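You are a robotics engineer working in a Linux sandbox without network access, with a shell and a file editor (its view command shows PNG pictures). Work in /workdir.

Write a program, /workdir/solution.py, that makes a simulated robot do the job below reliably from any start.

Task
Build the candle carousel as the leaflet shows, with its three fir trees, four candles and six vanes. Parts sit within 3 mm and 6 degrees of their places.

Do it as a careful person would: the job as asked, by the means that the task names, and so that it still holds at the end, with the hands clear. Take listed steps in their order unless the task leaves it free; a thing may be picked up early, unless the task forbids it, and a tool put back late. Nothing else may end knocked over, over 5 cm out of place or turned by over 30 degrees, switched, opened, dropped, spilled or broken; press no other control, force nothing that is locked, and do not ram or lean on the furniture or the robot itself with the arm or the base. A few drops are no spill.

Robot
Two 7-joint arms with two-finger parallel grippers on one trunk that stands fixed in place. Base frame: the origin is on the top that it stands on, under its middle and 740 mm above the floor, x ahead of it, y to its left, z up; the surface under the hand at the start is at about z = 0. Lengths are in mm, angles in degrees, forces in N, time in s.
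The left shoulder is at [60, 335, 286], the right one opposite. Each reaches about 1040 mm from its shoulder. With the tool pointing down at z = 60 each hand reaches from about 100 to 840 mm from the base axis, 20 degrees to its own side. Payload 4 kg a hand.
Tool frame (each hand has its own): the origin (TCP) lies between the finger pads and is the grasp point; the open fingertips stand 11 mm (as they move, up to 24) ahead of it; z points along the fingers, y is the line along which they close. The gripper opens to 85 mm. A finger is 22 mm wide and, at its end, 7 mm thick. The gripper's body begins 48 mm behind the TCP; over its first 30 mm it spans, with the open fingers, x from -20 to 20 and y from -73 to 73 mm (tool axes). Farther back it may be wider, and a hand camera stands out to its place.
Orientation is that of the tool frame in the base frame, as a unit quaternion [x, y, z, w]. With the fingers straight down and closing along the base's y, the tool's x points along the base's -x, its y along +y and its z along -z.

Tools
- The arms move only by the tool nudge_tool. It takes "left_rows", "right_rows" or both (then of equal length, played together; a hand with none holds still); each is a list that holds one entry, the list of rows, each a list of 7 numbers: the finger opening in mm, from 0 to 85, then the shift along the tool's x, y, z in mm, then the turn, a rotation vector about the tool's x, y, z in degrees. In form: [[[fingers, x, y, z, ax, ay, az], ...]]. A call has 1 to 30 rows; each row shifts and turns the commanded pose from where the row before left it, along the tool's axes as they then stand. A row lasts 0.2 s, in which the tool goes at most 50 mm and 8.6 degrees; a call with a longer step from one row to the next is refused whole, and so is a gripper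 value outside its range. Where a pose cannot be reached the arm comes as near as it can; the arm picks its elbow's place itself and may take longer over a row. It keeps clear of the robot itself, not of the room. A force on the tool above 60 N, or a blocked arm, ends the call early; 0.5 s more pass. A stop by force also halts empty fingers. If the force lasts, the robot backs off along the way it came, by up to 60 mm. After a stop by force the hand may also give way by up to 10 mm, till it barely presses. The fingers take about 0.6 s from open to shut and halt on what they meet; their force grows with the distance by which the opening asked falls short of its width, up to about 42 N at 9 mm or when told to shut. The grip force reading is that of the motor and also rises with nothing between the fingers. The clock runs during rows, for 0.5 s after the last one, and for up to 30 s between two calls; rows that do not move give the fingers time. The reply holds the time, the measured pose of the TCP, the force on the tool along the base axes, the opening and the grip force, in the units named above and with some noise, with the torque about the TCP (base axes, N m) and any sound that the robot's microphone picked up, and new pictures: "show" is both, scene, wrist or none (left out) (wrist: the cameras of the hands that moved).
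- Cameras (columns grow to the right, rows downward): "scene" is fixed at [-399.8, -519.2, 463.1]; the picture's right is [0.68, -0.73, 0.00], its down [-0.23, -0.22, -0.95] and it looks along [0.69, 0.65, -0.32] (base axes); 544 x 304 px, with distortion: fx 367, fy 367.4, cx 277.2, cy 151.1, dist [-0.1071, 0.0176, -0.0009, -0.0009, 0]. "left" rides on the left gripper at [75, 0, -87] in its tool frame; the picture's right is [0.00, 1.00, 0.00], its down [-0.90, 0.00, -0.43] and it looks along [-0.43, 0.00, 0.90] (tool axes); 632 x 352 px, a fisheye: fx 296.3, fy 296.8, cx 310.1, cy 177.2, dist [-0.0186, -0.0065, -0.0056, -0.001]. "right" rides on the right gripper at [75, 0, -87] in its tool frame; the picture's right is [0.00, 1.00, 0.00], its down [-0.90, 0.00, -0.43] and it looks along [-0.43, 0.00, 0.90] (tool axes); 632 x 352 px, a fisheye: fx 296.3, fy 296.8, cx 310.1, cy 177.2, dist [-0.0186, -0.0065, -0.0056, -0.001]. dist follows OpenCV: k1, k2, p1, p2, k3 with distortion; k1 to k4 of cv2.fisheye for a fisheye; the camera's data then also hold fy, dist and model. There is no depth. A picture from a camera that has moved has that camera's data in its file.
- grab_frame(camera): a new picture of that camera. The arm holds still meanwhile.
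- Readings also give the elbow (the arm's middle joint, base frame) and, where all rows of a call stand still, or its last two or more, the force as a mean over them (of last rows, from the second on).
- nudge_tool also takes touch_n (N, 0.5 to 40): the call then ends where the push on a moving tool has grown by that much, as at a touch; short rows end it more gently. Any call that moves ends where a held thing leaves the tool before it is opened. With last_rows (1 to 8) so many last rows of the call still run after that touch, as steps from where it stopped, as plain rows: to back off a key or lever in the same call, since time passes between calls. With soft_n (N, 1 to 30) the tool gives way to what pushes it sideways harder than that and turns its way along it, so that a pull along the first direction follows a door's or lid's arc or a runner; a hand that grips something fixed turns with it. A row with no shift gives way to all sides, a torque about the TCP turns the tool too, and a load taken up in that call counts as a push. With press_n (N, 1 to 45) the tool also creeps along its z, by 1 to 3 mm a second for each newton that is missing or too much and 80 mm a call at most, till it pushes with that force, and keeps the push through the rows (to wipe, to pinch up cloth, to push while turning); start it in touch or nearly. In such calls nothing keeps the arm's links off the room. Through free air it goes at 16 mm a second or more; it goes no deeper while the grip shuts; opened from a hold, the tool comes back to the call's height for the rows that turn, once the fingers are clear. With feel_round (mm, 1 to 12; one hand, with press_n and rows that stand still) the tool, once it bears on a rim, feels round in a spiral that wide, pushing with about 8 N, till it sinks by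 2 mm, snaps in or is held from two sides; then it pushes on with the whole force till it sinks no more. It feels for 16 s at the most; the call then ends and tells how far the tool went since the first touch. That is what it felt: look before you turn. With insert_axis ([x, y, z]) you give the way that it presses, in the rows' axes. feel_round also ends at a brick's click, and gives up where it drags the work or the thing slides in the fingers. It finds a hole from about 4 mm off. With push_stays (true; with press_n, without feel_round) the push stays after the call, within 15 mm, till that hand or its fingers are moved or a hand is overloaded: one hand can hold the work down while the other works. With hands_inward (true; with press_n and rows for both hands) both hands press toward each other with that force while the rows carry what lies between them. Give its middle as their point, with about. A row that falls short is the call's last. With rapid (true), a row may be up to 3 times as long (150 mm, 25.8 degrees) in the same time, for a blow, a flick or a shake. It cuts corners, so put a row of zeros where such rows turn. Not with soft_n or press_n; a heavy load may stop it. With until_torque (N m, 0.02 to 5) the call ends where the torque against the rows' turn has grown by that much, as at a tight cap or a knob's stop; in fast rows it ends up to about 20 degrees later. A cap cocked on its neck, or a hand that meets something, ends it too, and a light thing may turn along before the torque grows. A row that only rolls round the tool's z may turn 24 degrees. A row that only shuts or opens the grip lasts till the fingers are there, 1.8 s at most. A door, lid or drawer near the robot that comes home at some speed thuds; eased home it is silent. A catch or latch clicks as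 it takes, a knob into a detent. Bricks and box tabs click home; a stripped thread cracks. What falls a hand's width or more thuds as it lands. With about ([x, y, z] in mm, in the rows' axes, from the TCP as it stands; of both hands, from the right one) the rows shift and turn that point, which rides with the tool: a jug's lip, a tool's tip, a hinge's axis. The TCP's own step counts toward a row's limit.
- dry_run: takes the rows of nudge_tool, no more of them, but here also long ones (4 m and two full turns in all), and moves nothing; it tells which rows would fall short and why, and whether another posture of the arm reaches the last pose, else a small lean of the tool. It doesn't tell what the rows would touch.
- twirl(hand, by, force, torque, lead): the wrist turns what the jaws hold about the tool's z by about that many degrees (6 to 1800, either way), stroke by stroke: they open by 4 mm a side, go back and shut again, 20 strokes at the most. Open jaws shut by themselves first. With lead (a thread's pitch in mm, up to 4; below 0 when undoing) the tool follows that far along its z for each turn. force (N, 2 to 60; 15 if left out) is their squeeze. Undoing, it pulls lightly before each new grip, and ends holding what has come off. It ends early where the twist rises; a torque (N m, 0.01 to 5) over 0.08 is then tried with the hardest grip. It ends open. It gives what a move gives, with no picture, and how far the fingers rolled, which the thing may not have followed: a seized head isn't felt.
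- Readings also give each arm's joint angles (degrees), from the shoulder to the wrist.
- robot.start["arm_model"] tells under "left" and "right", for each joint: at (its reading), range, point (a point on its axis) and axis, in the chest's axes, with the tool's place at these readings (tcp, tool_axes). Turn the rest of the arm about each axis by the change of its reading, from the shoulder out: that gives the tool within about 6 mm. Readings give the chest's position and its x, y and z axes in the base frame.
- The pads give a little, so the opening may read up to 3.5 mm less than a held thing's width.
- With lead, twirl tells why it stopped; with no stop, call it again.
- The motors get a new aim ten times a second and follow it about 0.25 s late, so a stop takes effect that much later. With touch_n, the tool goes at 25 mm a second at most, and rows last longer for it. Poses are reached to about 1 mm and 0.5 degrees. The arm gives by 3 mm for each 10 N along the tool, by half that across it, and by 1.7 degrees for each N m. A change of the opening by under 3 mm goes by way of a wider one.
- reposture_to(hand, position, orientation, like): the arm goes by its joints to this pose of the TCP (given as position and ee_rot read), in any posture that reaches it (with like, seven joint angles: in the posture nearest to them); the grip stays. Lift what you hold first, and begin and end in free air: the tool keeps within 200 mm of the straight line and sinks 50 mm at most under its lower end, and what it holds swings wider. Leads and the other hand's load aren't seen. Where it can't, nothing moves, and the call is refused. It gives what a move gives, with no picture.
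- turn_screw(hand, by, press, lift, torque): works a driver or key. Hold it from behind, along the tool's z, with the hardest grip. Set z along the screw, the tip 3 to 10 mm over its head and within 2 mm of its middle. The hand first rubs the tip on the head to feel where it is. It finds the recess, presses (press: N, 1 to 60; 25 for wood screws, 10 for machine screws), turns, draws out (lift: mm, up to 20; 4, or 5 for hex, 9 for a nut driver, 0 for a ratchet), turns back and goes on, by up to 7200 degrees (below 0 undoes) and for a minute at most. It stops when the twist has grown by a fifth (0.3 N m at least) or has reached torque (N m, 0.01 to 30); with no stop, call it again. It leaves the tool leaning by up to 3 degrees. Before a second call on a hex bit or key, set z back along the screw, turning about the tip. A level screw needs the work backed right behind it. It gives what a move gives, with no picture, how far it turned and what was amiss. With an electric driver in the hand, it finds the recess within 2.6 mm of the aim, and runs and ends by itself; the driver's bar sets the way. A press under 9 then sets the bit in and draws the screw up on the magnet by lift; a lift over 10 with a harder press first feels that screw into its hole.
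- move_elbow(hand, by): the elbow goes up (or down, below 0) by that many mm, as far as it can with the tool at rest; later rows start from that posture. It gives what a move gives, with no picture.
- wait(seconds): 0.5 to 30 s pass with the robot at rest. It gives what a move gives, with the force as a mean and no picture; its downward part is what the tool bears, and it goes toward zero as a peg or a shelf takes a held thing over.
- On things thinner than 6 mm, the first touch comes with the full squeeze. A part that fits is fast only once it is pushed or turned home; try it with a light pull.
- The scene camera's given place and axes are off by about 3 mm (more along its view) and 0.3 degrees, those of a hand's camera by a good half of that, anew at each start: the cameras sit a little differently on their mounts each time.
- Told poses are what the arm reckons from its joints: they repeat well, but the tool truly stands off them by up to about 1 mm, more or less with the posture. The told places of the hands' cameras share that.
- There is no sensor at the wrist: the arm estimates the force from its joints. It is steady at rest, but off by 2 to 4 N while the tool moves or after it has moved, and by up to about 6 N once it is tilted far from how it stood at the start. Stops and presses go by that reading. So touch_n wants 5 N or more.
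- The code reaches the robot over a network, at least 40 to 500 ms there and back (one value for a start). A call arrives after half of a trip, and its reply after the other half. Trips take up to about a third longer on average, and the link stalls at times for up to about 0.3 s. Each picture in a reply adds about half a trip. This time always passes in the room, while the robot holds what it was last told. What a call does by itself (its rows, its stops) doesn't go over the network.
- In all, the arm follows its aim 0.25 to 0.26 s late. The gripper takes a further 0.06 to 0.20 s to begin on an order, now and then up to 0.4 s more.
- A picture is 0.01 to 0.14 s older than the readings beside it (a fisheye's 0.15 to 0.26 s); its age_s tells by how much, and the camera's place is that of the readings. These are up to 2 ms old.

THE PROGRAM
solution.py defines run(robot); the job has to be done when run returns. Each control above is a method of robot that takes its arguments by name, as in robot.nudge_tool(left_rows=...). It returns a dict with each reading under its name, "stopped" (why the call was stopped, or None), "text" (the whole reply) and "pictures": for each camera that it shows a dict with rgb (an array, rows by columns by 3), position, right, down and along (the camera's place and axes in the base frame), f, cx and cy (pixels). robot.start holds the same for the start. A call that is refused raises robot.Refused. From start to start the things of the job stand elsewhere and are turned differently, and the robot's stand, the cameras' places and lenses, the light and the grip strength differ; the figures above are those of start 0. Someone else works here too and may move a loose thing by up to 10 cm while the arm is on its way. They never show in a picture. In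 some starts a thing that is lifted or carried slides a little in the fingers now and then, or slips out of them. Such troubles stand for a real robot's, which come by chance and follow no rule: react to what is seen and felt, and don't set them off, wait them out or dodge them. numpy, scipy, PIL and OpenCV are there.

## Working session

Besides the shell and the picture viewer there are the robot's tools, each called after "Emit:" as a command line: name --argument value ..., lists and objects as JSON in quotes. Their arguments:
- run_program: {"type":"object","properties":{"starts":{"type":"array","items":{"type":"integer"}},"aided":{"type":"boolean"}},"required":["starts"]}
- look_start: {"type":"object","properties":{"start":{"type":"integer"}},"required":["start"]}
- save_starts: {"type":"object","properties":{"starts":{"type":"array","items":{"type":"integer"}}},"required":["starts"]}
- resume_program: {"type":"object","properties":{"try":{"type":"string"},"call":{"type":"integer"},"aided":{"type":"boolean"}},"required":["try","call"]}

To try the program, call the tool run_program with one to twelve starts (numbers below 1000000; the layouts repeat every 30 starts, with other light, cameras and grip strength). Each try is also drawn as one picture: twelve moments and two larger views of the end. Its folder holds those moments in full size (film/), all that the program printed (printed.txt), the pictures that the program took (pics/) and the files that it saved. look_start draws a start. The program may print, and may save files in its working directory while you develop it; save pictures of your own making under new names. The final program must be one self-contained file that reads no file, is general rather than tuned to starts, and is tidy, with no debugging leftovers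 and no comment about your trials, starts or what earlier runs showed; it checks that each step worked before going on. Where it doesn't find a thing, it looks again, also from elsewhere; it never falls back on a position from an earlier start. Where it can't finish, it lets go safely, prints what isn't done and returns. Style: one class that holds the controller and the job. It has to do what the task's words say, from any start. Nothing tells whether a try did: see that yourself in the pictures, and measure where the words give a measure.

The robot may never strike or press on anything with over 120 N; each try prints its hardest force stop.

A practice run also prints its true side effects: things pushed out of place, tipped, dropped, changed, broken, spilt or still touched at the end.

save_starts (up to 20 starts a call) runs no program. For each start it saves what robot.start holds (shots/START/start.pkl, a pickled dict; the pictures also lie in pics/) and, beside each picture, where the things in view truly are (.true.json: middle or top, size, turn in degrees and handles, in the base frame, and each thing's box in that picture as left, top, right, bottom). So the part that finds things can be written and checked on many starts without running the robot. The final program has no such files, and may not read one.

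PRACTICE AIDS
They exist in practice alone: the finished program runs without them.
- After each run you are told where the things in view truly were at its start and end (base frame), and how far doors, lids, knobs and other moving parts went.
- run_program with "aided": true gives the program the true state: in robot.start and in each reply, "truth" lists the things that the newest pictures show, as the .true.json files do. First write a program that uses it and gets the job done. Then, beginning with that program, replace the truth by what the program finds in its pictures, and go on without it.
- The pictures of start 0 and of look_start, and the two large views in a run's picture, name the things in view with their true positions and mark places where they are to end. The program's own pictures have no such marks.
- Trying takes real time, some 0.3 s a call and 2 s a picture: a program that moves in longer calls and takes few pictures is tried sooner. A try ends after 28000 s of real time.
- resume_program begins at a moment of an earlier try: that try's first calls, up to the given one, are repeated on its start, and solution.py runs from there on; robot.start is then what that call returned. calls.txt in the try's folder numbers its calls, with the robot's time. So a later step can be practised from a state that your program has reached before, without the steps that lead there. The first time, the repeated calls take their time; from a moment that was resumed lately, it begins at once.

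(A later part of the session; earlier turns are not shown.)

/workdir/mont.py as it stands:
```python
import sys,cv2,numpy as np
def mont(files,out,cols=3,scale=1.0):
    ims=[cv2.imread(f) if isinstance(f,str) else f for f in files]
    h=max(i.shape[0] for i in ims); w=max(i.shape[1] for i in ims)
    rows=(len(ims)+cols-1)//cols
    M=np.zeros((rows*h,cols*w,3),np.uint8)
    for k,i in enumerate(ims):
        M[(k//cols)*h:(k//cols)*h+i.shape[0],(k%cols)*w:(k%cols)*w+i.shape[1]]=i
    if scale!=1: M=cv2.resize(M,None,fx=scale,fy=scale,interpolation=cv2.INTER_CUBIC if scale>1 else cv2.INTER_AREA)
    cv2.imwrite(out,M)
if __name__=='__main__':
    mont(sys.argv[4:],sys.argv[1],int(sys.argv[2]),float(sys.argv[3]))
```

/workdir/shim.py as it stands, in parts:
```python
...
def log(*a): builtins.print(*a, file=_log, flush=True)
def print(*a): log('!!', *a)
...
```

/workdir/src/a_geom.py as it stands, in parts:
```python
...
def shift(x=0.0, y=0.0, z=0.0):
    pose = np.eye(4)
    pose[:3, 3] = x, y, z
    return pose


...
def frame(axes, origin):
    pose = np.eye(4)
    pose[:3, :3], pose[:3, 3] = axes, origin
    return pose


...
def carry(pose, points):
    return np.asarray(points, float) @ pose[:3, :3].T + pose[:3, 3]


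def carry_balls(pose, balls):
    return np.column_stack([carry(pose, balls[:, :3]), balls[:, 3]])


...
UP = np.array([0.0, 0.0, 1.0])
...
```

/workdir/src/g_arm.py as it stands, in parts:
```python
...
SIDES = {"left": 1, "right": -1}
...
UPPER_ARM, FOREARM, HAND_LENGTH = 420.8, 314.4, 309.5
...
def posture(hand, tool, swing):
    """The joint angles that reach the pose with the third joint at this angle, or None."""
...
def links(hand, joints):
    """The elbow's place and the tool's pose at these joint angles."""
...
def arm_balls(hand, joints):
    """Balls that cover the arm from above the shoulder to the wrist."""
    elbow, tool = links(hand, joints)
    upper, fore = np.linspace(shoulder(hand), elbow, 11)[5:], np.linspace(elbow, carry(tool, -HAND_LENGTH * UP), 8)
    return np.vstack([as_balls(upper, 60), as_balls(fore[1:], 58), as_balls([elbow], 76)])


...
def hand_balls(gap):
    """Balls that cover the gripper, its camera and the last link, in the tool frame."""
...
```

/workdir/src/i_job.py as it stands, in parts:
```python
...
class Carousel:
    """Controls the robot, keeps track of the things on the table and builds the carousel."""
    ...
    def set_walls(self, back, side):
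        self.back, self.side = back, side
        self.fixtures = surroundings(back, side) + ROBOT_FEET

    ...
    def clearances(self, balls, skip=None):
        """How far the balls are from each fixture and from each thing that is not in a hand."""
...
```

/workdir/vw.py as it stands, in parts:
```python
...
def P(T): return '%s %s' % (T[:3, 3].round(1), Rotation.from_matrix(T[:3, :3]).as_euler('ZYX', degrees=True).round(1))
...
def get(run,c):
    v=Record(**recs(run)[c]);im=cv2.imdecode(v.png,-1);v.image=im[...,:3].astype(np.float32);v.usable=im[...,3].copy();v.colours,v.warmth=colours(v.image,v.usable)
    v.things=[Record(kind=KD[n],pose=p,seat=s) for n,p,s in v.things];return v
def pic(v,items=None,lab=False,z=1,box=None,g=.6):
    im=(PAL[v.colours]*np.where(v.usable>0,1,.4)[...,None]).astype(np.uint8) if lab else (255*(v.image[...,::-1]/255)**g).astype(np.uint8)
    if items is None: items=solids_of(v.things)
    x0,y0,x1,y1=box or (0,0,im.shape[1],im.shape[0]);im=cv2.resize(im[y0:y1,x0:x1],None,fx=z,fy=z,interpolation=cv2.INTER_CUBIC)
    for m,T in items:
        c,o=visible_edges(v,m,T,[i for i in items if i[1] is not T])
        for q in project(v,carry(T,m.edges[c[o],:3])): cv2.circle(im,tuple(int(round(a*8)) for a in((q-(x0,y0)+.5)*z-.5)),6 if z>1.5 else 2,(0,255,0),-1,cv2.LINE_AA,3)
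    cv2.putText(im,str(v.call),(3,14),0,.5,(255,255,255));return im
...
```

Emit:
run_program --starts '[31,32,33,34,36,37,38,40]' --aided true

```text
start 31: the program ran to its end; ended at 1294 s after 608 calls; force stops 0; side effects: none; picture: runs/010_start31/film.png
truly, at the start (base frame, mm): carousel base middle [379.0, 22.0, 112.0], turned -93.0 degrees; carousel turntable middle [439.0, -194.0, 17.0], turned -97.0 degrees; wooden fir tree middle [409.0, -330.0, 35.0], turned 135.0 degrees; wooden fir tree middle [488.0, -320.0, 35.0], turned -69.0 degrees; wooden fir tree middle [430.0, -414.0, 35.0], turned 109.0 degrees; brass candle socket middle [222.0, -387.0, 15.0], turned 166.0 degrees; small red candle middle [275.0, -166.0, 47.0], turned -87.0 degrees; brass candle socket middle [620.0, -202.0, 15.0], turned -57.0 degrees; small red candle middle [278.0, -216.0, 47.0], turned -87.0 degrees; brass candle socket middle [218.0, -13.0, 15.0], turned 1.0 degrees; small red candle middle [281.0, -266.0, 47.0], turned -87.0 degrees; brass candle socket middle [634.0, -300.0, 15.0], turned -172.0 degrees; small red candle middle [284.0, -316.0, 47.0], turned -87.0 degrees; turned column middle [466.0, 353.0, 55.0], turned 78.0 degrees; fan hub middle [472.0, 224.0, 21.0], turned 83.0 degrees; fan vane middle [181.0, 393.0, 11.0], turned 78.0 degrees
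truly, at the end (base frame, mm): carousel base middle [378.0, 22.0, 112.0], turned -93.0 degrees; carousel turntable middle [378.0, 22.0, 49.0], turned -4.0 degrees; wooden fir tree middle [421.0, 19.0, 71.0], turned 100.0 degrees; wooden fir tree middle [359.0, 61.0, 71.0], turned 48.0 degrees; wooden fir tree middle [354.0, -14.0, 71.0], turned -132.0 degrees; brass candle socket middle [441.0, -46.0, 31.0], turned 104.0 degrees; small red candle middle [441.0, -46.0, 63.0], turned -119.0 degrees; brass candle socket middle [310.0, -41.0, 31.0], turned 37.0 degrees; small red candle middle [309.0, -41.0, 63.0], turned 1.0 degrees; brass candle socket middle [446.0, 84.0, 31.0], turned 57.0 degrees; small red candle middle [315.0, 90.0, 63.0], turned -59.0 degrees; brass candle socket middle [315.0, 90.0, 31.0], turned -145.0 degrees; small red candle middle [447.0, 84.0, 63.0], turned -29.0 degrees; turned column middle [378.0, 22.0, 121.0], turned 20.0 degrees; fan hub middle [378.0, 22.0, 197.0], turned 88.0 degrees; fan vane middle [446.0, 58.0, 198.0], turned 28.0 degrees

start 32: the program ran to its end; ended at 1202 s after 618 calls; force stops 0; side effects: none; picture: runs/010_start32/film.png
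truly, at the start (base frame, mm): carousel base middle [401.0, 245.0, 112.0], turned -91.0 degrees; carousel turntable middle [466.0, 38.0, 17.0], turned -90.0 degrees; wooden fir tree middle [649.0, -47.0, 35.0], turned -176.0 degrees; wooden fir tree middle [355.0, 83.0, 35.0], turned -26.0 degrees; wooden fir tree middle [454.0, -165.0, 35.0], turned 76.0 degrees; brass candle socket middle [160.0, 151.0, 15.0], turned -87.0 degrees; small red candle middle [240.0, 44.0, 47.0], turned -74.0 degrees; brass candle socket middle [109.0, -47.0, 15.0], turned 114.0 degrees; small red candle middle [254.0, -4.0, 47.0], turned -74.0 degrees; brass candle socket middle [579.0, -142.0, 15.0], turned -121.0 degrees; small red candle middle [268.0, -52.0, 47.0], turned -74.0 degrees; brass candle socket middle [499.0, -104.0, 15.0], turned -22.0 degrees; small red candle middle [282.0, -100.0, 47.0], turned -74.0 degrees; turned column middle [465.0, 453.0, 55.0], turned -102.0 degrees; fan hub middle [190.0, 363.0, 21.0], turned 124.0 degrees; fan vane middle [265.0, 639.0, 11.0], turned 67.0 degrees
truly, at the end (base frame, mm): carousel base middle [401.0, 245.0, 112.0], turned -91.0 degrees; carousel turntable middle [401.0, 245.0, 49.0], turned -63.0 degrees; wooden fir tree middle [425.0, 281.0, 71.0], turned 31.0 degrees; wooden fir tree middle [421.0, 206.0, 71.0], turned 1.0 degrees; wooden fir tree middle [358.0, 247.0, 71.0], turned 164.0 degrees; brass candle socket middle [335.0, 181.0, 31.0], turned -58.0 degrees; small red candle middle [334.0, 181.0, 63.0], turned -44.0 degrees; brass candle socket middle [467.0, 309.0, 31.0], turned 174.0 degrees; small red candle middle [465.0, 180.0, 63.0], turned -74.0 degrees; small red candle middle [467.0, 309.0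, 63.0], turned -74.0 degrees; brass candle socket middle [465.0, 180.0, 31.0], turned -20.0 degrees; small red candle middle [336.0, 311.0, 63.0], turned 46.0 degrees; turned column middle [401.0, 244.0, 121.0], turned -131.0 degrees; fan hub middle [400.0, 245.0, 197.0], turned 29.0 degrees; fan vane middle [334.0, 285.0, 198.0], turned 149.0 degrees; fan vane middle [468.0, 282.0, 198.0], turned 29.0 degrees

start 33: the program ran to its end; ended at 1097 s after 409 calls; force stops 1, the hardest at 60 N; side effects: none; picture: runs/010_start33/film.png
truly, at the start (base frame, mm): carousel base middle [385.0, 211.0, 112.0], turned -90.0 degrees; carousel turntable middle [443.0, -14.0, 17.0], turned -18.0 degrees; wooden fir tree middle [335.0, -124.0, 35.0], turned 89.0 degrees; wooden fir tree middle [708.0, -49.0, 35.0], turned -21.0 degrees; wooden fir tree middle [493.0, -172.0, 35.0], turned -53.0 degrees; brass candle socket middle [629.0, -65.0, 15.0], turned 23.0 degrees; small red candle middle [216.0, 8.0, 47.0], turned -98.0 degrees; brass candle socket middle [287.0, -15.0, 15.0], turned -159.0 degrees; small red candle middle [209.0, -42.0, 47.0], turned -98.0 degrees; brass candle socket middle [399.0, -186.0, 15.0], turned -85.0 degrees; small red candle middle [202.0, -91.0, 47.0], turned -98.0 degrees; brass candle socket middle [215.0, 162.0, 15.0], turned -50.0 degrees; small red candle middle [195.0, -141.0, 47.0], turned -98.0 degrees; turned column middle [645.0, 559.0, 55.0], turned 88.0 degrees; fan hub middle [504.0, 410.0, 21.0], turned -90.0 degrees; fan vane middle [317.0, 650.0, 11.0], turned 89.0 degrees
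truly, at the end (base frame, mm): carousel base middle [385.0, 211.0, 112.0], turned -90.0 degrees; carousel turntable middle [385.0, 210.0, 49.0], turned 1.0 degrees; wooden fir tree middle [429.0, 211.0, 71.0], turned 30.0 degrees; wooden fir tree middle [364.0, 172.0, 71.0], turned 8.0 degrees; wooden fir tree middle [487.0, -5.0, 14.0], turned -100.0 degrees; brass candle socket middle [629.0, -65.0, 15.0], turned 23.0 degrees; small red candle middle [216.0, 8.0, 47.0], turned -98.0 degrees; brass candle socket middle [287.0, -15.0, 15.0], turned -159.0 degrees; small red candle middle [209.0, -42.0, 47.0], turned -98.0 degrees; brass candle socket middle [399.0, -186.0, 15.0], turned -85.0 degrees; small red candle middle [202.0, -91.0, 47.0], turned -98.0 degrees; brass candle socket middle [215.0, 162.0, 15.0], turned -50.0 degrees; small red candle middle [195.0, -141.0, 47.0], turned -98.0 degrees; turned column middle [645.0, 559.0, 55.0], turned 88.0 degrees; fan hub middle [504.0, 410.0, 21.0], turned -90.0 degrees; fan vane middle [317.0, 650.0, 11.0], turned 89.0 degrees

start 34: the program ran to its end; ended at 1257 s after 579 calls; force stops 0; side effects: none; picture: runs/010_start34/film.png
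truly, at the start (base frame, mm): carousel base middle [379.0, 45.0, 112.0], turned -90.0 degrees; carousel turntable middle [404.0, -207.0, 17.0], turned 8.0 degrees; wooden fir tree middle [593.0, -201.0, 35.0], turned 123.0 degrees; wooden fir tree middle [546.0, -303.0, 35.0], turned -91.0 degrees; wooden fir tree middle [446.0, -399.0, 35.0], turned -128.0 degrees; brass candle socket middle [201.0, 55.0, 15.0], turned 166.0 degrees; small red candle middle [250.0, -120.0, 47.0], turned -91.0 degrees; brass candle socket middle [137.0, -42.0, 15.0], turned 17.0 degrees; small red candle middle [249.0, -170.0, 47.0], turned -91.0 degrees; brass candle socket middle [236.0, -344.0, 15.0], turned -93.0 degrees; small red candle middle [249.0, -220.0, 47.0], turned -91.0 degrees; brass candle socket middle [414.0, -319.0, 15.0], turned -140.0 degrees; small red candle middle [248.0, -270.0, 47.0], turned -91.0 degrees; turned column middle [506.0, 493.0, 55.0], turned 62.0 degrees; fan hub middle [587.0, 381.0, 21.0], turned -91.0 degrees; fan vane middle [347.0, 430.0, 29.0], turned 79.0 degrees
truly, at the end (base frame, mm): carousel base middle [379.0, 45.0, 112.0], turned -90.0 degrees; carousel turntable middle [379.0, 45.0, 49.0], turned 90.0 degrees; wooden fir tree middle [379.0, 88.0, 71.0], turned 28.0 degrees; brass candle socket middle [444.0, 110.0, 31.0], turned -126.0 degrees; small red candle middle [314.0, -19.0, 63.0], turned -91.0 degrees; brass candle socket middle [314.0, 110.0, 31.0], turned -36.0 degrees; small red candle middle [445.0, 110.0, 63.0], turned -2.0 degrees; brass candle socket middle [314.0, -19.0, 31.0], turned -85.0 degrees; small red candle middle [315.0, 111.0, 63.0], turned -31.0 degrees; turned column middle [379.0, 45.0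, 121.0], turned -67.0 degrees; fan hub middle [379.0, 45.0, 197.0], turned 180.0 degrees; fan vane middle [418.0, 112.0, 198.0], turned 60.0 degrees; fan vane middle [340.0, -22.0, 198.0], turned -120.0 degrees; fan vane middle [301.0, 45.0, 198.0], turned 180.0 degrees; fan vane middle [456.0, 45.0, 198.0], turned 0.0 degrees; fan vane middle [484.0, -302.0, 55.0], turned -35.0 degrees

start 36: the program ran to its end; ended at 1530 s after 762 calls; force stops 0; side effects: none; picture: runs/010_start36/film.png
truly, at the start (base frame, mm): carousel base middle [384.0, 243.0, 112.0], turned -86.0 degrees; carousel turntable middle [455.0, 27.0, 17.0], turned -87.0 degrees; wooden fir tree middle [194.0, -85.0, 35.0], turned -66.0 degrees; wooden fir tree middle [569.0, -29.0, 35.0], turned -154.0 degrees; wooden fir tree middle [459.0, -201.0, 35.0], turned 71.0 degrees; brass candle socket middle [151.0, 65.0, 15.0], turned 134.0 degrees; small red candle middle [283.0, 55.0, 47.0], turned -94.0 degrees; brass candle socket middle [516.0, -111.0, 15.0], turned 136.0 degrees; small red candle middle [279.0, 5.0, 47.0], turned -94.0 degrees; brass candle socket middle [387.0, -80.0, 15.0], turned -153.0 degrees; small red candle middle [275.0, -45.0, 47.0], turned -94.0 degrees; brass candle socket middle [91.0, -2.0, 15.0], turned 6.0 degrees; small red candle middle [271.0, -95.0, 47.0], turned -94.0 degrees; turned column middle [344.0, 641.0, 55.0], turned -12.0 degrees; fan hub middle [500.0, 571.0, 21.0], turned 72.0 degrees; fan vane middle [185.0, 700.0, 11.0], turned 56.0 degrees
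truly, at the end (base frame, mm): carousel base middle [383.0, 243.0, 112.0], turned -86.0 degrees; carousel turntable middle [384.0, 243.0, 49.0], turned -58.0 degrees; wooden fir tree middle [406.0, 207.0, 71.0], turned -124.0 degrees; wooden fir tree middle [341.0, 242.0, 71.0], turned 164.0 degrees; brass candle socket middle [314.0, 305.0, 31.0], turned -129.0 degrees; brass candle socket middle [445.0, 313.0, 31.0], turned -168.0 degrees; small red candle middle [323.0, 174.0, 63.0], turned -91.0 degrees; brass candle socket middle [453.0, 182.0, 31.0], turned -149.0 degrees; small red candle middle [445.0, 313.0, 63.0], turned -1.0 degrees; brass candle socket middle [323.0, 174.0, 31.0], turned -79.0 degrees; small red candle middle [314.0, 305.0, 63.0], turned 30.0 degrees; turned column middle [384.0, 244.0, 121.0], turned -101.0 degrees; fan hub middle [384.0, 243.0, 197.0], turned 3.0 degrees; fan vane middle [461.0, 247.0, 198.0], turned 3.0 degrees; fan vane middle [426.0, 178.0, 198.0], turned -57.0 degrees; fan vane middle [420.0, 312.0, 198.0], turned 63.0 degrees

start 37: the program ran to its end; ended at 1118 s after 532 calls; force stops 0; side effects: none; picture: runs/010_start37/film.png
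truly, at the start (base frame, mm): carousel base middle [340.0, 204.0, 112.0], turned -91.0 degrees; carousel turntable middle [419.0, -30.0, 17.0], turned -90.0 degrees; wooden fir tree middle [571.0, -82.0, 35.0], turned 50.0 degrees; wooden fir tree middle [329.0, -153.0, 35.0], turned 16.0 degrees; wooden fir tree middle [430.0, -153.0, 35.0], turned 59.0 degrees; brass candle socket middle [160.0, 252.0, 15.0], turned -78.0 degrees; small red candle middle [141.0, 136.0, 47.0], turned -102.0 degrees; brass candle socket middle [523.0, -210.0, 15.0], turned 80.0 degrees; small red candle middle [131.0, 87.0, 47.0], turned -102.0 degrees; brass candle socket middle [263.0, -43.0, 15.0], turned -52.0 degrees; small red candle middle [121.0, 38.0, 47.0], turned -102.0 degrees; brass candle socket middle [255.0, -202.0, 15.0], turned -23.0 degrees; small red candle middle [110.0, -11.0, 47.0], turned -102.0 degrees; turned column middle [623.0, 484.0, 55.0], turned 51.0 degrees; fan hub middle [454.0, 410.0, 21.0], turned -90.0 degrees; fan vane middle [73.0, 537.0, 11.0], turned -40.0 degrees
truly, at the end (base frame, mm): carousel base middle [340.0, 204.0, 112.0], turned -91.0 degrees; carousel turntable middle [340.0, 204.0, 49.0], turned -93.0 degrees; wooden fir tree middle [303.0, 228.0, 71.0], turned -42.0 degrees; wooden fir tree middle [378.0, 224.0, 71.0], turned -17.0 degrees; wooden fir tree middle [337.0, 161.0, 71.0], turned -63.0 degrees; brass candle socket middle [404.0, 138.0, 31.0], turned -83.0 degrees; small red candle middle [404.0, 138.0, 63.0], turned -162.0 degrees; brass candle socket middle [277.0, 272.0, 31.0], turned 50.0 degrees; small red candle middle [272.0, 140.0, 63.0], turned -103.0 degrees; brass candle socket middle [407.0,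 268.0, 31.0], turned 67.0 degrees; small red candle middle [407.0, 269.0, 63.0], turned -43.0 degrees; brass candle socket middle [273.0, 141.0, 31.0], turned 156.0 degrees; small red candle middle [277.0, 272.0, 63.0], turned 17.0 degrees; turned column middle [339.0, 205.0, 121.0], turned -12.0 degrees; fan hub middle [340.0, 205.0, 197.0], turned 180.0 degrees; fan vane middle [379.0, 138.0, 198.0], turned -60.0 degrees

start 38: the program ran to its end; ended at 1304 s after 584 calls; force stops 0; side effects: none; picture: runs/010_start38/film.png
truly, at the start (base frame, mm): carousel base middle [376.0, -47.0, 112.0], turned -97.0 degrees; carousel turntable middle [427.0, -307.0, 17.0], turned 86.0 degrees; wooden fir tree middle [362.0, -488.0, 35.0], turned 41.0 degrees; wooden fir tree middle [617.0, -385.0, 35.0], turned 49.0 degrees; wooden fir tree middle [629.0, -452.0, 35.0], turned -171.0 degrees; brass candle socket middle [178.0, -175.0, 15.0], turned -73.0 degrees; small red candle middle [267.0, -270.0, 47.0], turned -85.0 degrees; brass candle socket middle [584.0, -323.0, 15.0], turned 126.0 degrees; small red candle middle [271.0, -320.0, 47.0], turned -85.0 degrees; brass candle socket middle [223.0, -487.0, 15.0], turned 118.0 degrees; small red candle middle [275.0, -370.0, 47.0], turned -85.0 degrees; brass candle socket middle [445.0, -424.0, 15.0], turned 72.0 degrees; small red candle middle [279.0, -419.0, 47.0], turned -85.0 degrees; turned column middle [659.0, 280.0, 55.0], turned 47.0 degrees; fan hub middle [494.0, 190.0, 21.0], turned -97.0 degrees; fan vane middle [172.0, 280.0, 11.0], turned -135.0 degrees
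truly, at the end (base frame, mm): carousel base middle [376.0, -47.0, 112.0], turned -97.0 degrees; carousel turntable middle [376.0, -47.0, 49.0], turned 171.0 degrees; wooden fir tree middle [402.0, -13.0, 71.0], turned 32.0 degrees; wooden fir tree middle [333.0, -40.0, 71.0], turned 101.0 degrees; wooden fir tree middle [391.0, -87.0, 71.0], turned 30.0 degrees; brass candle socket middle [450.0, 10.0, 31.0], turned -20.0 degrees; small red candle middle [450.0, 9.0, 63.0], turned -3.0 degrees; brass candle socket middle [303.0, -102.0, 31.0], turned -29.0 degrees; small red candle middle [319.0, 26.0, 63.0], turned -123.0 degrees; brass candle socket middle [432.0, -120.0, 31.0], turned 51.0 degrees; small red candle middle [433.0, -120.0, 63.0], turned -93.0 degrees; brass candle socket middle [319.0, 26.0, 31.0], turned 125.0 degrees; small red candle middle [303.0, -102.0, 63.0], turned 27.0 degrees; turned column middle [376.0, -47.0, 121.0], turned 16.0 degrees; fan hub middle [376.0, -46.0, 197.0], turned -98.0 degrees; fan vane middle [303.0, -75.0, 198.0], turned -158.0 degrees

start 40: the program ran to its end; ended at 1294 s after 619 calls; force stops 0; side effects: none; picture: runs/010_start40/film.png
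truly, at the start (base frame, mm): carousel base middle [391.0, -46.0, 112.0], turned -84.0 degrees; carousel turntable middle [454.0, -333.0, 17.0], turned -100.0 degrees; wooden fir tree middle [596.0, -368.0, 35.0], turned 99.0 degrees; wooden fir tree middle [328.0, -470.0, 35.0], turned -153.0 degrees; wooden fir tree middle [595.0, -306.0, 35.0], turned 37.0 degrees; brass candle socket middle [224.0, -216.0, 15.0], turned 62.0 degrees; small red candle middle [319.0, -217.0, 47.0], turned -95.0 degrees; brass candle socket middle [681.0, -328.0, 15.0], turned 33.0 degrees; small red candle middle [315.0, -267.0, 47.0], turned -95.0 degrees; brass candle socket middle [641.0, -496.0, 15.0], turned 139.0 degrees; small red candle middle [311.0, -317.0, 47.0], turned -95.0 degrees; brass candle socket middle [421.0, -473.0, 15.0], turned 67.0 degrees; small red candle middle [307.0, -366.0, 47.0], turned -95.0 degrees; turned column middle [513.0, 292.0, 55.0], turned 80.0 degrees; fan hub middle [494.0, 177.0, 21.0], turned -85.0 degrees; fan vane middle [460.0, 302.0, 11.0], turned 74.0 degrees
truly, at the end (base frame, mm): carousel base middle [391.0, -46.0, 112.0], turned -84.0 degrees; carousel turntable middle [391.0, -46.0, 49.0], turned -23.0 degrees; wooden fir tree middle [386.0, -3.0, 71.0], turned -74.0 degrees; wooden fir tree middle [357.0, -73.0, 71.0], turned 3.0 degrees; wooden fir tree middle [431.0, -63.0, 71.0], turned 114.0 degrees; brass candle socket middle [449.0, 26.0, 31.0], turned 128.0 degrees; small red candle middle [319.0, 12.0, 63.0], turned -58.0 degrees; brass candle socket middle [463.0, -103.0, 31.0], turned 103.0 degrees; small red candle middle [463.0, -103.0, 63.0], turned -88.0 degrees; brass candle socket middle [319.0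, 12.0, 31.0], turned 1.0 degrees; small red candle middle [449.0, 26.0, 63.0], turned -88.0 degrees; brass candle socket middle [334.0, -117.0, 31.0], turned 102.0 degrees; small red candle middle [334.0, -117.0, 63.0], turned -58.0 degrees; turned column middle [391.0, -46.0, 121.0], turned -5.0 degrees; fan hub middle [391.0, -46.0, 197.0], turned -83.0 degrees; fan vane middle [319.0, -16.0, 198.0], turned 157.0 degrees
```

```bash
cd /workdir; python3 st.py 010
```

```text
== 010_start31
  97 !! Setback: the right hand did not get hold of the socket
  98 SEEK socket [217.8 -12.3  -0.8] [-0. -0. -0.]
  109 SEEK got 0.87 [230.6  48.7  -0.6] [0. 0. 0.]  cpu 5
  145 locate socket 0.42 [-0.2  0.3  0.7] [-0. -0.  0.]
  418 grip vane 0.91 [2.2 0.4 2.8] [-0.3  0.7 -0.3]
  607 locate column 0.41 [-0.2  0.3  0. ] [-0.  0. -0.]
  607 !! inspected: least 0.41 column, highest 2.0 socket vanes [181.9 183.8 183.  183.6 183.2 182.6]
  608 !! The carousel is built.
  END 1294 s sim, 1364 s real, 608 calls | in 20 meet 11 setd 0 ref 2 vane@496:-1.6/33
== 010_start32
  25 grip turntable 0.80 [-1.6  0.1 -0.4] [ 3.2 -0.2  4.4]
  106 locate socket 0.43 [0.2 0.4 0.2] [-0. -0. -0.]
  210 locate socket 0.31 [ 0.5 -0.5  0.4] [0. 0. 0.]
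  262 grip hub 0.87 [0.2 0.2 0.6] [ 1.5 -0.2  5.3]
  617 !! inspected: least 0.45 tree, highest 2.4 socket vanes [182.  181.8 183.  183.4 182.8 182.5]
  618 !! The carousel is built.
  END 1202 s sim, 1299 s real, 618 calls | in 20 meet 14 setd 0 ref 2 vane@491:-0.5/33 vane@560:-1.9/27
== 010_start33
  62 !! Setback: the tree left the left hand
  62 SEEK tree [ 492.8 -172.6   89.9] [-0.1  0.3 -0.6]
  71 SEEK got 0.64 [454.9  13.9  19.6] [143.3  79.  180. ]  cpu 2
  c78 195s r rep  [703.4 -56.4 140.1] err [-12.8 -26.6  19.9] F [ 1.6 -0.5 -1.3] gap 85.2 stopped (righte on the tool passed its limit a dq 4
!! Setback: the right hand did not get to its goal: stopped (right hand): the force on the tool passed its limit at 60 N (the readings are from after the stop); the comma
  78 !! Setback: the right hand did not get to its goal: stopped (right hand): the force on the tool passed its limit at 60 N (the readings are from after the stop); the comma
  86 !! Setback: the right hand did not get hold of the tree
  87 SEEK tree [455.6  14.7  20.8] [ 142.8   79.  -180. ]
  99 SEEK got 0.53 [456.8  16.5  19.9] [141.4  79.  180. ]  cpu 2
  126 !! Setback: the left hand did not get hold of the tree
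  127 SEEK tree [456.4  18.6  19.4] [141.5  79.  180. ]
  139 SEEK got 0.54 [456.8  16.4  19.7] [142.1  79.  180. ]  cpu 2
  146 !! Setback: the right hand did not get hold of the tree
  147 SEEK tree [457.1  16.6  20.8] [ 142.   79. -180.]
  158 SEEK got 0.53 [456.3  15.5  19.9] [142.5  79.  180. ]  cpu 2
  166 !! Setback: the left hand did not get hold of the tree
  167 SEEK tree [455.9  17.9  19.6] [142.8  79.  180. ]
  179 SEEK got 0.54 [457.   15.9  19.7] [141.9  79.  180. ]  cpu 2
  186 !! Setback: the right hand did not get hold of the tree
  187 SEEK tree [457.3  16.3  20.8] [142.2  79.  180. ]
  198 SEEK got 0.54 [457.   16.1  19.7] [ 142.   79. -180.]  cpu 2
  206 !! Setback: the left hand did not get hold of the tree
  207 SEEK tree [456.6  18.2  19.3] [142.  79. 180.]
  219 SEEK got 0.57 [457.8  16.5  19.4] [141.4  79.  180. ]  cpu 3
  226 !! Setback: the left hand did not get hold of the tree
  227 SEEK tree [457.4  18.3  19.3] [141.1  79.  180. ]
  239 SEEK got 0.51 [457.5  14.7  20.1] [142.9  79.  180. ]  cpu 2
  247 !! Setback: the left hand did not get hold of the tree
  248 SEEK tree [457.3  16.6  20.1] [143.6  79.  180. ]
  260 SEEK got 0.52 [458.4  15.7  19.8] [141.5  79.  180. ]  cpu 2
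  263 locate tree 0.43 [0.  1.4 0.9] [-0.2 -0.  -0. ]
  267 !! Setback: the right hand did not get hold of the tree
  268 SEEK tree [458.5  17.1  20.7] [141.6  79.  180. ]
  279 SEEK got 0.57 [458.6  14.5  19.2] [142.5  79.  180. ]  cpu 2
  286 !! Setback: the left hand did not get hold of the tree
  287 SEEK tree [458.   16.2  20. ] [142.8  79.  180. ]
  299 SEEK got 0.54 [458.8  14.8  19.9] [142.  79. 180.]  cpu 2
  306 !! Setback: the right hand did not get hold of the tree
  307 SEEK tree [459.1  15.2  20.9] [ 141.9   79.  -180. ]
  318 SEEK got 0.53 [458.7  14.1  19.6] [ 142.   79. -180.]  cpu 3
  326 !! Setback: the left hand did not get hold of the tree
  327 SEEK tree [458.3  16.2  19.5] [142.2  79.  180. ]
  339 SEEK got 0.53 [458.2  13.5  19.9] [ 142.5   79.  -180. ]  cpu 3
  347 !! Setback: the left hand did not get hold of the tree
  348 SEEK tree [457.8  15.   20. ] [ 143.3   79.  -180. ]
  360 SEEK got 0.53 [458.8  13.6  19.4] [ 141.8   79.  -180. ]  cpu 3
  367 !! Setback: the left hand did not get hold of the tree
  368 SEEK tree [458.4  15.7  19.8] [ 141.6   79.  -180. ]
  380 SEEK got 0.54 [456.3   9.3  20.3] [145.6  79.  180. ]  cpu 2
  383 locate tree 0.43 [0.4 1.2 0.8] [-0.1 -0.  -0. ]
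  387 !! Setback: the right hand did not get hold of the tree
  388 SEEK tree [456.7  10.5  21.1] [145.7  79.  180. ]
  399 SEEK got 0.51 [459.8  13.7  20.2] [144.1  79.  180. ]  cpu 2
  406 !! Setback: the left hand did not get hold of the tree
  409 !! Not done: 1 x tree, 4 x socket, 4 x candle, 1 x column, 1 x hub, 6 x vane not in place.
  END 1097 s sim, 842 s real, 409 calls | in 3 meet 0 setd 0 ref 0
== 010_start34
  143 !! Setback: the right hand did not get hold of the socket
  144 SEEK socket [ 414.5 -318.9   -0.1] [ 0.  0. -0.]
  153 SEEK got 0.73 [ 465.1 -293.5   -0.3] [ 0. -0.  0.]  cpu 3
  490 LAYDOWN
  496 SEEK vane [ 497.6 -312.1    5.9] [ -2.9 -89.7 -32. ]
  523 !! Setback: the vane is not to be seen
  532 grip vane 0.77 [-0.5  0.6  5.3] [ 4.4  5.1 -0.6]
  567 SEEK vane [345.5  92.5   0. ] [0. 0. 0.]
  578 SEEK got 0.22 [ -6.9 546.   33.7] [-124.5   14.1  112.5]  cpu 6
  579 !! Setback: there is no free way for the left hand
  579 !! Setback: there is no free way for the left hand
  579 !! Setback: there is no free way for the left hand
  579 !! Setback: there is no free way for the left hand
  579 !! Setback: there is no free way for the left hand
  579 !! Setback: there is no free way for the left hand
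  579 !! Setback: there is no free way for the left hand
  579 !! Setback: there is no free way for the left hand
  579 !! Setback: there is no free way for the left hand
  579 !! Setback: there is no free way for the left hand
  579 !! Setback: there is no free way for the left hand
  579 !! Setback: there is no free way for the left hand
  579 !! Setback: there is no free way for the left hand
  579 !! Setback: there is no free way for the left hand
  579 !! Setback: there is no free way for the left hand
  579 !! Not done: 1 x vane not in place.
  END 1257 s sim, 1334 s real, 579 calls | in 19 meet 11 setd 0 ref 1 candle@261:-3.3/3
== 010_start36
  24 grip turntable 0.83 [ 0.9 -0.1 -2.1] [ 3.2 -0.2  4.3]
  100 !! Setback: the left hand did not get hold of the socket
  101 SEEK socket [149.9  66.   -0.5] [ 0. -0.  0.]
  112 SEEK got 0.64 [ 80.4 103.8  -0.4] [ 0.  0. -0.]  cpu 5
  294 grip hub 0.92 [ 0.4 -0.   0.5] [-0.  -0.2  8.3]
  c445 968s l rep  [496.8   1.4 341.5] err [  65.1  243.1 -126.8] F [ 3.2  3.1 -4.6] gap 12.7 stopped (left as blocked (forearm on something dq 55
!! Setback: the left hand did not get to its goal: stopped (left hand): the arm was blocked (forearm on something outside); the commanded pose is now the measured one
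  445 !! Setback: the left hand did not get to its goal: stopped (left hand): the arm was blocked (forearm on something outside); the commanded pose is now the measured one
  c447 973s l rep  [525.   41.7 311.3] err [ 34.1 198.  -94. ] F [ 0.6  0.7 -1.6] gap 12.7 stopped (left as blocked (forearm on something dq 48
!! Setback: the left hand did not get to its goal: stopped (left hand): the arm was blocked (forearm on something outside); the commanded pose is now the measured one
  447 !! Setback: the left hand did not get to its goal: stopped (left hand): the arm was blocked (forearm on something outside); the commanded pose is now the measured one
  537 locate tree 0.10 [0. 0. 0.] [0. 0. 0.]
  537 !! Setback: the tree is not where it should be
  537 SEEK tree [340.5 239.8  35. ] [93.8  0.  -0. ]
  545 SEEK got 0.66 [340.7 240.5  35.5] [63.8  0.  -0. ] seated cpu 0
  553 locate tree 0.08 [0. 0. 0.] [0. 0. 0.]
  553 !! Setback: the tree is not where it should be
  553 SEEK tree [340.5 240.7  37.1] [63.8  0.  -0. ]
  561 SEEK got 0.66 [340.6 240.4  35.4] [63.8  0.  -0. ] seated cpu 0
  569 locate tree 0.07 [0. 0. 0.] [0. 0. 0.]
  569 !! Setback: the tree is not where it should be
  569 SEEK tree [340.5 240.6  36.5] [63.8  0.  -0. ]
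  577 SEEK got 0.68 [340.7 240.5  36.4] [63.8  0.  -0. ] seated cpu 0
  585 locate tree 0.04 [0. 0. 0.] [0. 0. 0.]
  585 !! Setback: the tree is not where it should be
  585 SEEK tree [340.5 240.5  37. ] [63.8  0.  -0. ]
  593 SEEK got 0.67 [340.6 240.7  35.9] [63.8  0.  -0. ] seated cpu 0
  601 locate tree 0.07 [0. 0. 0.] [0. 0. 0.]
  601 !! Setback: the tree is not where it should be
  601 SEEK tree [340.9 240.4  36.1] [63.8  0.  -0. ]
  609 SEEK got 0.67 [340.6 240.6  36. ] [63.8  0.  -0. ] seated cpu 0
  617 locate tree 0.08 [0. 0. 0.] [0. 0. 0.]
  617 !! Setback: the tree is not where it should be
  617 SEEK tree [340.7 240.8  36.4] [63.8  0.  -0. ]
  625 SEEK got 0.66 [340.7 240.4  36. ] [63.8  0.  -0. ] seated cpu 0
  633 locate tree 0.08 [0. 0. 0.] [0. 0. 0.]
  633 !! Setback: the tree is not where it should be
  633 SEEK tree [340.5 240.5  35.9] [63.8  0.  -0. ]
  641 SEEK got 0.67 [340.7 240.6  36. ] [63.8  0.  -0. ] seated cpu 0
  649 locate tree 0.06 [0. 0. 0.] [0. 0. 0.]
  649 !! Setback: the tree is not where it should be
  649 SEEK tree [340.6 240.4  35.7] [63.8  0.  -0. ]
  657 SEEK got 0.68 [340.7 240.6  35.6] [63.8  0.  -0. ] seated cpu 0
  665 locate tree 0.07 [0. 0. 0.] [0. 0. 0.]
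  665 !! Setback: the tree is not where it should be
  665 SEEK tree [340.8 240.6  35.8] [63.8  0.  -0. ]
  673 SEEK got 0.67 [340.7 240.6  35.8] [63.8  0.  -0. ] seated cpu 0
  681 locate tree 0.06 [0. 0. 0.] [0. 0. 0.]
  681 !! Setback: the tree is not where it should be
  681 SEEK tree [340.7 240.6  35.8] [63.8  0.  -0. ]
  689 SEEK got 0.67 [340.7 240.6  36.3] [63.8  0.  -0. ] seated cpu 0
  697 locate tree 0.05 [0. 0. 0.] [0. 0. 0.]
  697 !! Setback: the tree is not where it should be
  697 SEEK tree [340.9 240.5  36.3] [63.8  0.  -0. ]
  705 SEEK got 0.67 [340.8 240.5  35.7] [63.8  0.  -0. ] seated cpu 0
  713 locate tree 0.07 [0. 0. 0.] [0. 0. 0.]
  713 !! Setback: the tree is not where it should be
  713 SEEK tree [340.7 240.8  35.7] [63.8  0.  -0. ]
  721 SEEK got 0.65 [340.7 240.4  36.1] [63.8  0.  -0. ] seated cpu 0
  729 locate tree 0.09 [0. 0. 0.] [0. 0. 0.]
  729 !! Setback: the tree is not where it should be
  729 SEEK tree [340.7 240.3  36.2] [63.8  0.  -0. ]
  737 SEEK got 0.67 [340.8 240.7  36. ] [63.8  0.  -0. ] seated cpu 0
  745 locate tree 0.06 [0. 0. 0.] [0. 0. 0.]
  745 !! Setback: the tree is not where it should be
  745 SEEK tree [340.7 240.6  36. ] [63.8  0.  -0. ]
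  753 SEEK got 0.64 [340.6 240.6  35.8] [63.8  0.  -0. ] seated cpu 0
  761 locate tree 0.06 [0. 0. 0.] [0. 0. 0.]
  761 !! Setback: the tree is not where it should be
  762 !! Not done: 1 x tree not in place.
  END 1530 s sim, 1462 s real, 762 calls | in 20 meet 10 setd 0 ref 4 turntable@30:-3.8/4 vane@367:-0.2/9
== 010_start37
  26 grip turntable 0.84 [-1.   0.1 -0.8] [3.3 0.4 5.2]
  271 grip hub 0.85 [-1.  -0.1  1.3] [0.1 0.9 5.7]
  531 !! inspected: least 0.52 column, highest 1.9 socket vanes [183.4 182.2 182.1 182.6 182.5 182.1]
  532 !! The carousel is built.
  END 1118 s sim, 1125 s real, 532 calls | in 20 meet 10 setd 0 ref 1 vane@327:-0.1/9
== 010_start38
  24 grip turntable 0.84 [-0.1  0.2 -1.1] [ 2.6 -0.2  4.5]
  119 !! Setback: the right hand did not get hold of the socket
  120 SEEK socket [ 583.4 -323.1   -0. ] [-0. -0. -0.]
  130 SEEK got 0.88 [ 524.9 -320.8   -0.2] [ 0. -0.  0.]  cpu 3
  287 grip hub 0.96 [-0.1  0.1  0.4] [-0.3 -0.1  6.7]
  306 grip vane 0.81 [ 1.6  0.1 -3.2] [0.6 0.8 0.2]
  497 !! Setback: there is no free way for the left hand
  529 grip vane 0.57 [ 2.4 -0.2 -0.9] [ -2.1 -10.2   0.9]
  544 grip vane 0.95 [ 0.4 -0.  -6.9] [ 0.  -5.  -0.2]
  583 !! inspected: least 0.52 column, highest 1.1 socket vanes [182.5 182.6 181.8 181.8 182.7 183.5]
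  584 !! The carousel is built.
  END 1304 s sim, 1330 s real, 584 calls | in 20 meet 12 setd 0 ref 3
== 010_start40
  150 locate socket 0.43 [-0.1 -0.2  0.1] [ 0. -0.  0.]
  271 grip hub 0.93 [-0.9 -0.2  0.5] [ 0.1  0.3 -5.6]
  337 grip vane 0.72 [ 4.4 -0.  -0.6] [0.4 1.  0. ]
  405 grip vane 0.78 [ 2.7  0.1 -1.9] [0.1 5.5 0.3]
  618 !! inspected: least 0.49 socket, highest 1.3 socket vanes [182.  181.5 183.  182.  182.1 182.6]
  619 !! The carousel is built.
  END 1294 s sim, 1396 s real, 619 calls | in 20 meet 13 setd 0 ref 1 vane@495:-0.6/33 vane@552:-0.2/9
```

```bash
cd /workdir && cat > lg.sh <<'E'
#!/bin/sh
# lg.sh run start from to
awk -v a=$3 -v b=$4 '/^  c[0-9]/{c=substr($1,2)+0} c>=a&&c<=b' runs/$1_start$2/log.txt | sed 's/  */ /g; s/\[ /[/g; s/ \]/]/g; s/stopped in row.*changed.*/TOUCH/' | cut -c1-${5:-170}
E
chmod +x lg.sh; ./lg.sh 010 33 59 62; ./lg.sh 010 33 71 87; grep -E 'walls|found leaf' runs/010_start3[36]/log.txt;  ./lg.sh 010 36 441 451; python3 vw.py 010:33 71 77 83 2>&1 | tail -1; grep -n ' look' runs/010_start33/log.txt | sed -n 20,28p
```

```text
 c59 148s l gl [496.1 -166.9 52.5] err [-0. -0.5 -0.7] F [-0.1 1. 0.4] gap 25.6 
 c60 149s l gl [496.1 -166.9 142.5] err [-0.9 -0.7 -0.6] F [0.3 1.4 -0.4] gap 25.6 
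 c61 look l
 grip tree merit 0.86 at [12.5 0.1 50.8] d [-0.5 0.1 -0.9] [-0.1 -0.5 0.2]
PUT tree left [361.6 169. 87.6] [-119.5 19.5 -179.8] cost 0.5
 c62 156s l rep [361.6 169. 145.6] err [37.8 -79.8 -6.3] F [-0.3 -0.1 -0.9] gap 0.0 stopped (left thing left the tool; the command dq 32
!! Setback: the tree left the left hand
SEEK tree [492.8 -172.6 89.9] [-0.1 0.3 -0.6]
 c71 look r
 locate socket merit 0.71 [399. -187.4 -0.4] [-0. 0. -0.] d [-0.2 0.8 0.1] [-0. 0. -0.]
SEEK got 0.64 [454.9 13.9 19.6] [143.3 79. 180.] cpu 2
PICK tree [708.8 -51.2 -0.6] left grip 4 [700.6 -55.9 50.4] [-150. 36. 180.] cost 2.0 cpu 1.6
 c72 179s l rep [614.9 -4.3 330.4] err [-0. -0.2 -0.2] F [0.2 0.9 1.7] gap 0.0 dq 2
 c73 181s l rep [700.6 -55.9 140.4] err [0.2 -0.2 0.] F [0.5 -0.8 0.7] gap 0.0 dq 0
 c74 182s l gl [700.6 -55.9 140.4] err [0.4 -0.2 -0.1] F [0.9 -0.3 0.8] gap 44.4 
 c75 look l
 locate tree merit 0.75 [708.1 -48.2 -0.9] [-0. -0. 0.] d [-0.7 3. -0.3] [-0. -0. -0.]
PICK tree [708.1 -48.2 -0.9] right grip 3 [703.4 -56.4 50.1] [60. -36. 180.] cost 1.6 cpu 1.4
 c76 186s l rep [665. -76.5 247.] err [-0.5 -0.1 -0.2] F [-0.2 0.1 -0.3] gap 44.4 dq 1
 c77 192s l rep [484.4 330. 732.3] err [-0.5 0.2 0.] F [-0.3 0.1 1.3] gap 44.4 dq 2
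 c78 195s r rep [703.4 -56.4 140.1] err [-12.8 -26.6 19.9] F [1.6 -0.5 -1.3] gap 85.2 stopped (righte on the tool passed its limit a dq 4
!! Setback: the right hand did not get to its goal: stopped (right hand): the force on the tool passed its limit at 60 N (the readings are from after the stop); the comma
PICK tree [454.9 13.9 19.6] right grip 8 [463.9 7.1 35.7] [143.3 -11. 180.] cost 0.6 cpu 0.1
 c79 197s r rep [597.5 -119.5 160.] err [0. -0.6 0.1] F [1.2 0.6 -1.] gap 85.2 dq 2
 c80 200s r rep [463.9 7.1 125.7] err [-0. 0.7 0.1] F [-0.9 -0.1 0.2] gap 85.2 dq 1
 c81 201s r gl [463.9 7.1 125.7] err [-0.1 0.7 -0.1] F [0.7 0.9 -0.1] gap 37.6 
 c82 look r
 locate tree merit 0.53 [455.6 14.7 20.8] [142.8 79. -180.] d [0.8 0.8 1.3] [0.5 -0. 0.1]
 c83 203s r gl [464.6 7.9 127.] err [0.7 -0.1 0.1] F [0.8 0.2 -0.1] gap 37.6 
 c84 207s r gl {'touch_n': 9} [464.6 7.9 37.] err [-0.5 0.1 0.8] F [-0.2 0.2 0.5] gap 37.6 
 c85 208s r gl [464.6 7.9 37.] err [0.2 -0.7 0.9] F [0.8 -0.3 1.9] gap 32.0 
 c86 210s r gl [464.6 7.9 37.] err [-0.3 0.1 0.9] F [2.1 -0.9 0.] gap 37.6 
!! Setback: the right hand did not get hold of the tree
 c87 212s r gl [464.6 7.9 127.] err [-0.2 -0.2 1.7] F [0.7 0.1 0.7] gap 37.6 
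SEEK tree [455.6 14.7 20.8] [142.8 79. -180.]
runs/010_start33/log.txt:walls 752.0 792.0
runs/010_start33/log.txt: found leaflet 0.61 [550.2 202.6   0. ] [-0.1  0.  -0. ]
runs/010_start36/log.txt:walls 752.0 840.0
runs/010_start36/log.txt: found leaflet 0.56 [548.8 246.2   0. ] [ 0.  0. -0.]
 c441 951s l gl {'touch_n': 9} [402.5 625.1 29.] err [-0.4 0.5 -0.] F [-0.7 -0.7 0.8] gap 26.0 
 c442 953s l gl [402.5 625.1 29.] err [-0.5 0.4 -0.1] F [-1. -0.4 0.8] gap 12.7 
 c443 954s l gl [402.5 625.1 99.] err [-0.4 0.4 0.6] F [0.4 1.2 -3.7] gap 12.7 
 c444 look l
 grip vane merit 0.85 at [20.9 -21.7 20.6] d [-0.1 -0.2 0.6] [-0.1 -0.5 -0.2]
MEET left ['[496.8 1.4 151.5] [54.7 44.7 179.8]', '[456.6 -55.9 193.1] [-79.8 34.9 -150.]'] cpu 3.6
 c445 968s l rep [496.8 1.4 341.5] err [65.1 243.1 -126.8] F [3.2 3.1 -4.6] gap 12.7 stopped (left as blocked (forearm on something dq 55
!! Setback: the left hand did not get to its goal: stopped (left hand): the arm was blocked (forearm on something outside); the commanded pose is now the measured one
 c446 look l
 grip vane merit 0.77 at [21.1 -21.7 20.5] d [0.2 -0. -0.1] [-0. 0.2 -0.]
MEET left ['[496.7 1.2 151.6] [54.7 44.8 179.8]', '[456.5 -56. 193.1] [-79.7 35. -149.9]'] cpu 1.7
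 c447 973s l rep [525. 41.7 311.3] err [34.1 198. -94.] F [0.6 0.7 -1.6] gap 12.7 stopped (left as blocked (forearm on something dq 48
!! Setback: the left hand did not get to its goal: stopped (left hand): the arm was blocked (forearm on something outside); the commanded pose is now the measured one
 c448 look l
 grip vane merit 0.67 at [21.1 -21.8 20.5] d [0. -0.2 -0.] [-0.1 0. -0.1]
MEET left ['[496.7 1.1 151.6] [54.5 44.8 179.6]', '[456.5 -56. 193.1] [-79.6 34.9 -149.9]'] cpu 1.7
 c449 978s l rep [525. 41.6 251.2] err [0.1 -0.2 0.6] F [-1.3 1.2 -2.3] gap 12.7 dq 0
 c450 980s l rep [496.7 1.1 151.6] err [-0.5 -0.2 0.2] F [0.2 1.2 -2.6] gap 12.7 dq 2
 c451 982s r rep [451.6 -159.8 224.1] err [0.3 -0.9 0.3] F [-1.7 -4.9 0.1] gap 19.9 dq 1
KeyError: 77
117:  c69 look r
119:  c71 look r
126:  c75 look l
137:  c82 look r
148:  c90 look r
152:  c94 look l
155:  c97 look r
157:  c99 look r
164:  c104 look l
```

```bash
cd /workdir && cat >> vw.py <<'E'
def world(v):
    c=Carousel.__new__(Carousel);c.set_walls(*v.walls);c.things=v.things;c.held=dict.fromkeys(SIDES);return c
E
python3 - <<'E'
from vw import *
a=get('010:36',444);b=get('010:36',446);c=world(a)
qa=posture('left',a.tool,0);G=shift(496.8,1.4,341.5)@frame(Rotation.from_euler('ZYX',[54.7,44.7,179.8],degrees=True).as_matrix(),0);qg=posture('left',G,0)
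print(qa,qg)
for v in (b,get('010:36',448)):
    q=posture('left',v.tool,0);print(P(v.tool),q,(q-qa)/(qg-qa+1e-9));e,t=links('left',q);print('elbow',e,'wrist',carry(t,-HAND_LENGTH*UP))
    print(c.clearances(arm_balls('left',q)).round()[:14],c.clearances(carry_balls(t,hand_balls(13))).round()[:14])
for s in np.linspace(0,1,11):
    q=qa+s*(qg-qa);e,t=links('left',q);print(round(s,1),P(t),carry(t,-HAND_LENGTH*UP),c.clearances(arm_balls('left',q)).round()[:14].min(),c.clearances(carry_balls(t,hand_balls(13))).round()[:14].min())
mont([pic(b),pic(get('010:36',448))],'v/a.png',2)
E
```

```text
[-34.43  34.44   0.   102.17  13.26  45.02 133.72] [ 14.98  40.02   0.    58.54 -41.81  97.62 -69.4 ]
[561.2 246.4 214.5] [ 10.2  30.9 176.9] [  3.42  55.07   0.    43.6  -10.65 110.59 -15.62] [0.77 3.7  0.   1.34 0.43 1.25 0.74]
elbow [404.36 309.41 526.97] wrist [714.62 290.86 479.6 ]
[346. -21. 455. 365. 413. 528. 354. 298. 562. 534. 144.  50.  60.  60.] [189.  12. 510. 423. 476. 435. 468. 523. 688. 660. 436. 408. -11. 154.]
[558.9 240.  217.4] [ 12.9  31.8 177.4] [  3.49  55.06   0.    43.5  -11.88 111.13 -18.47] [0.77 3.7  0.   1.34 0.46 1.26 0.75]
elbow [404.33 308.98 526.98] wrist [714.64 290.03 480.14]
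[346. -21. 455. 366. 413. 528. 353. 298. 562. 534. 144.  50.  60.  60.] [192.  12. 511. 429. 482. 430. 462. 520. 682. 654. 434. 407.  -8. 151.]
0.0 [402.3 625.5  99.2] [-109.2    4.9  172. ] [434.46 586.65 404.56] 55.0 60.0
0.1 [441.9 582.8 109.6] [-89.2   3.9 174.7] [470.89 562.33 417.07] 53.0 60.0
0.2 [478.5 532.1 122.1] [-70.    1.5 175.4] [504.84 533.14 430.48] 52.0 60.0
0.3 [510.6 474.2 137.3] [-51.4  -0.8 173.4] [535.68 499.42 444.74] 51.0 60.0
0.4 [536.5 410.1 155.7] [-33.6  -1.2 169.3] [562.77 461.56 459.76] 50.0 46.0
0.5 [554.7 341.4 177.7] [-17.    1.3 164.2] [585.59 420.06 475.47] 50.0 28.0
0.6 [563.8 269.9 203.6] [ -2.    7.2 159.8] [603.65 375.48 491.79] 52.0 22.0
0.7 [562.9 197.7 233.3] [ 11.4  15.9 157.7] [616.54 328.46 508.64] 52.0 30.0
0.8 [551.3 127.3 266.6] [ 24.   26.4 159.3] [623.98 279.68 525.93] 52.0 51.0
0.9 [529.   61.  302.9] [ 37.7  36.8 166.1] [625.74 229.84 543.58] 51.0 60.0
1.0 [496.8   1.4 341.5] [ 54.7  44.7 179.8] [621.72 179.7  561.49] 49.0 60.0
```

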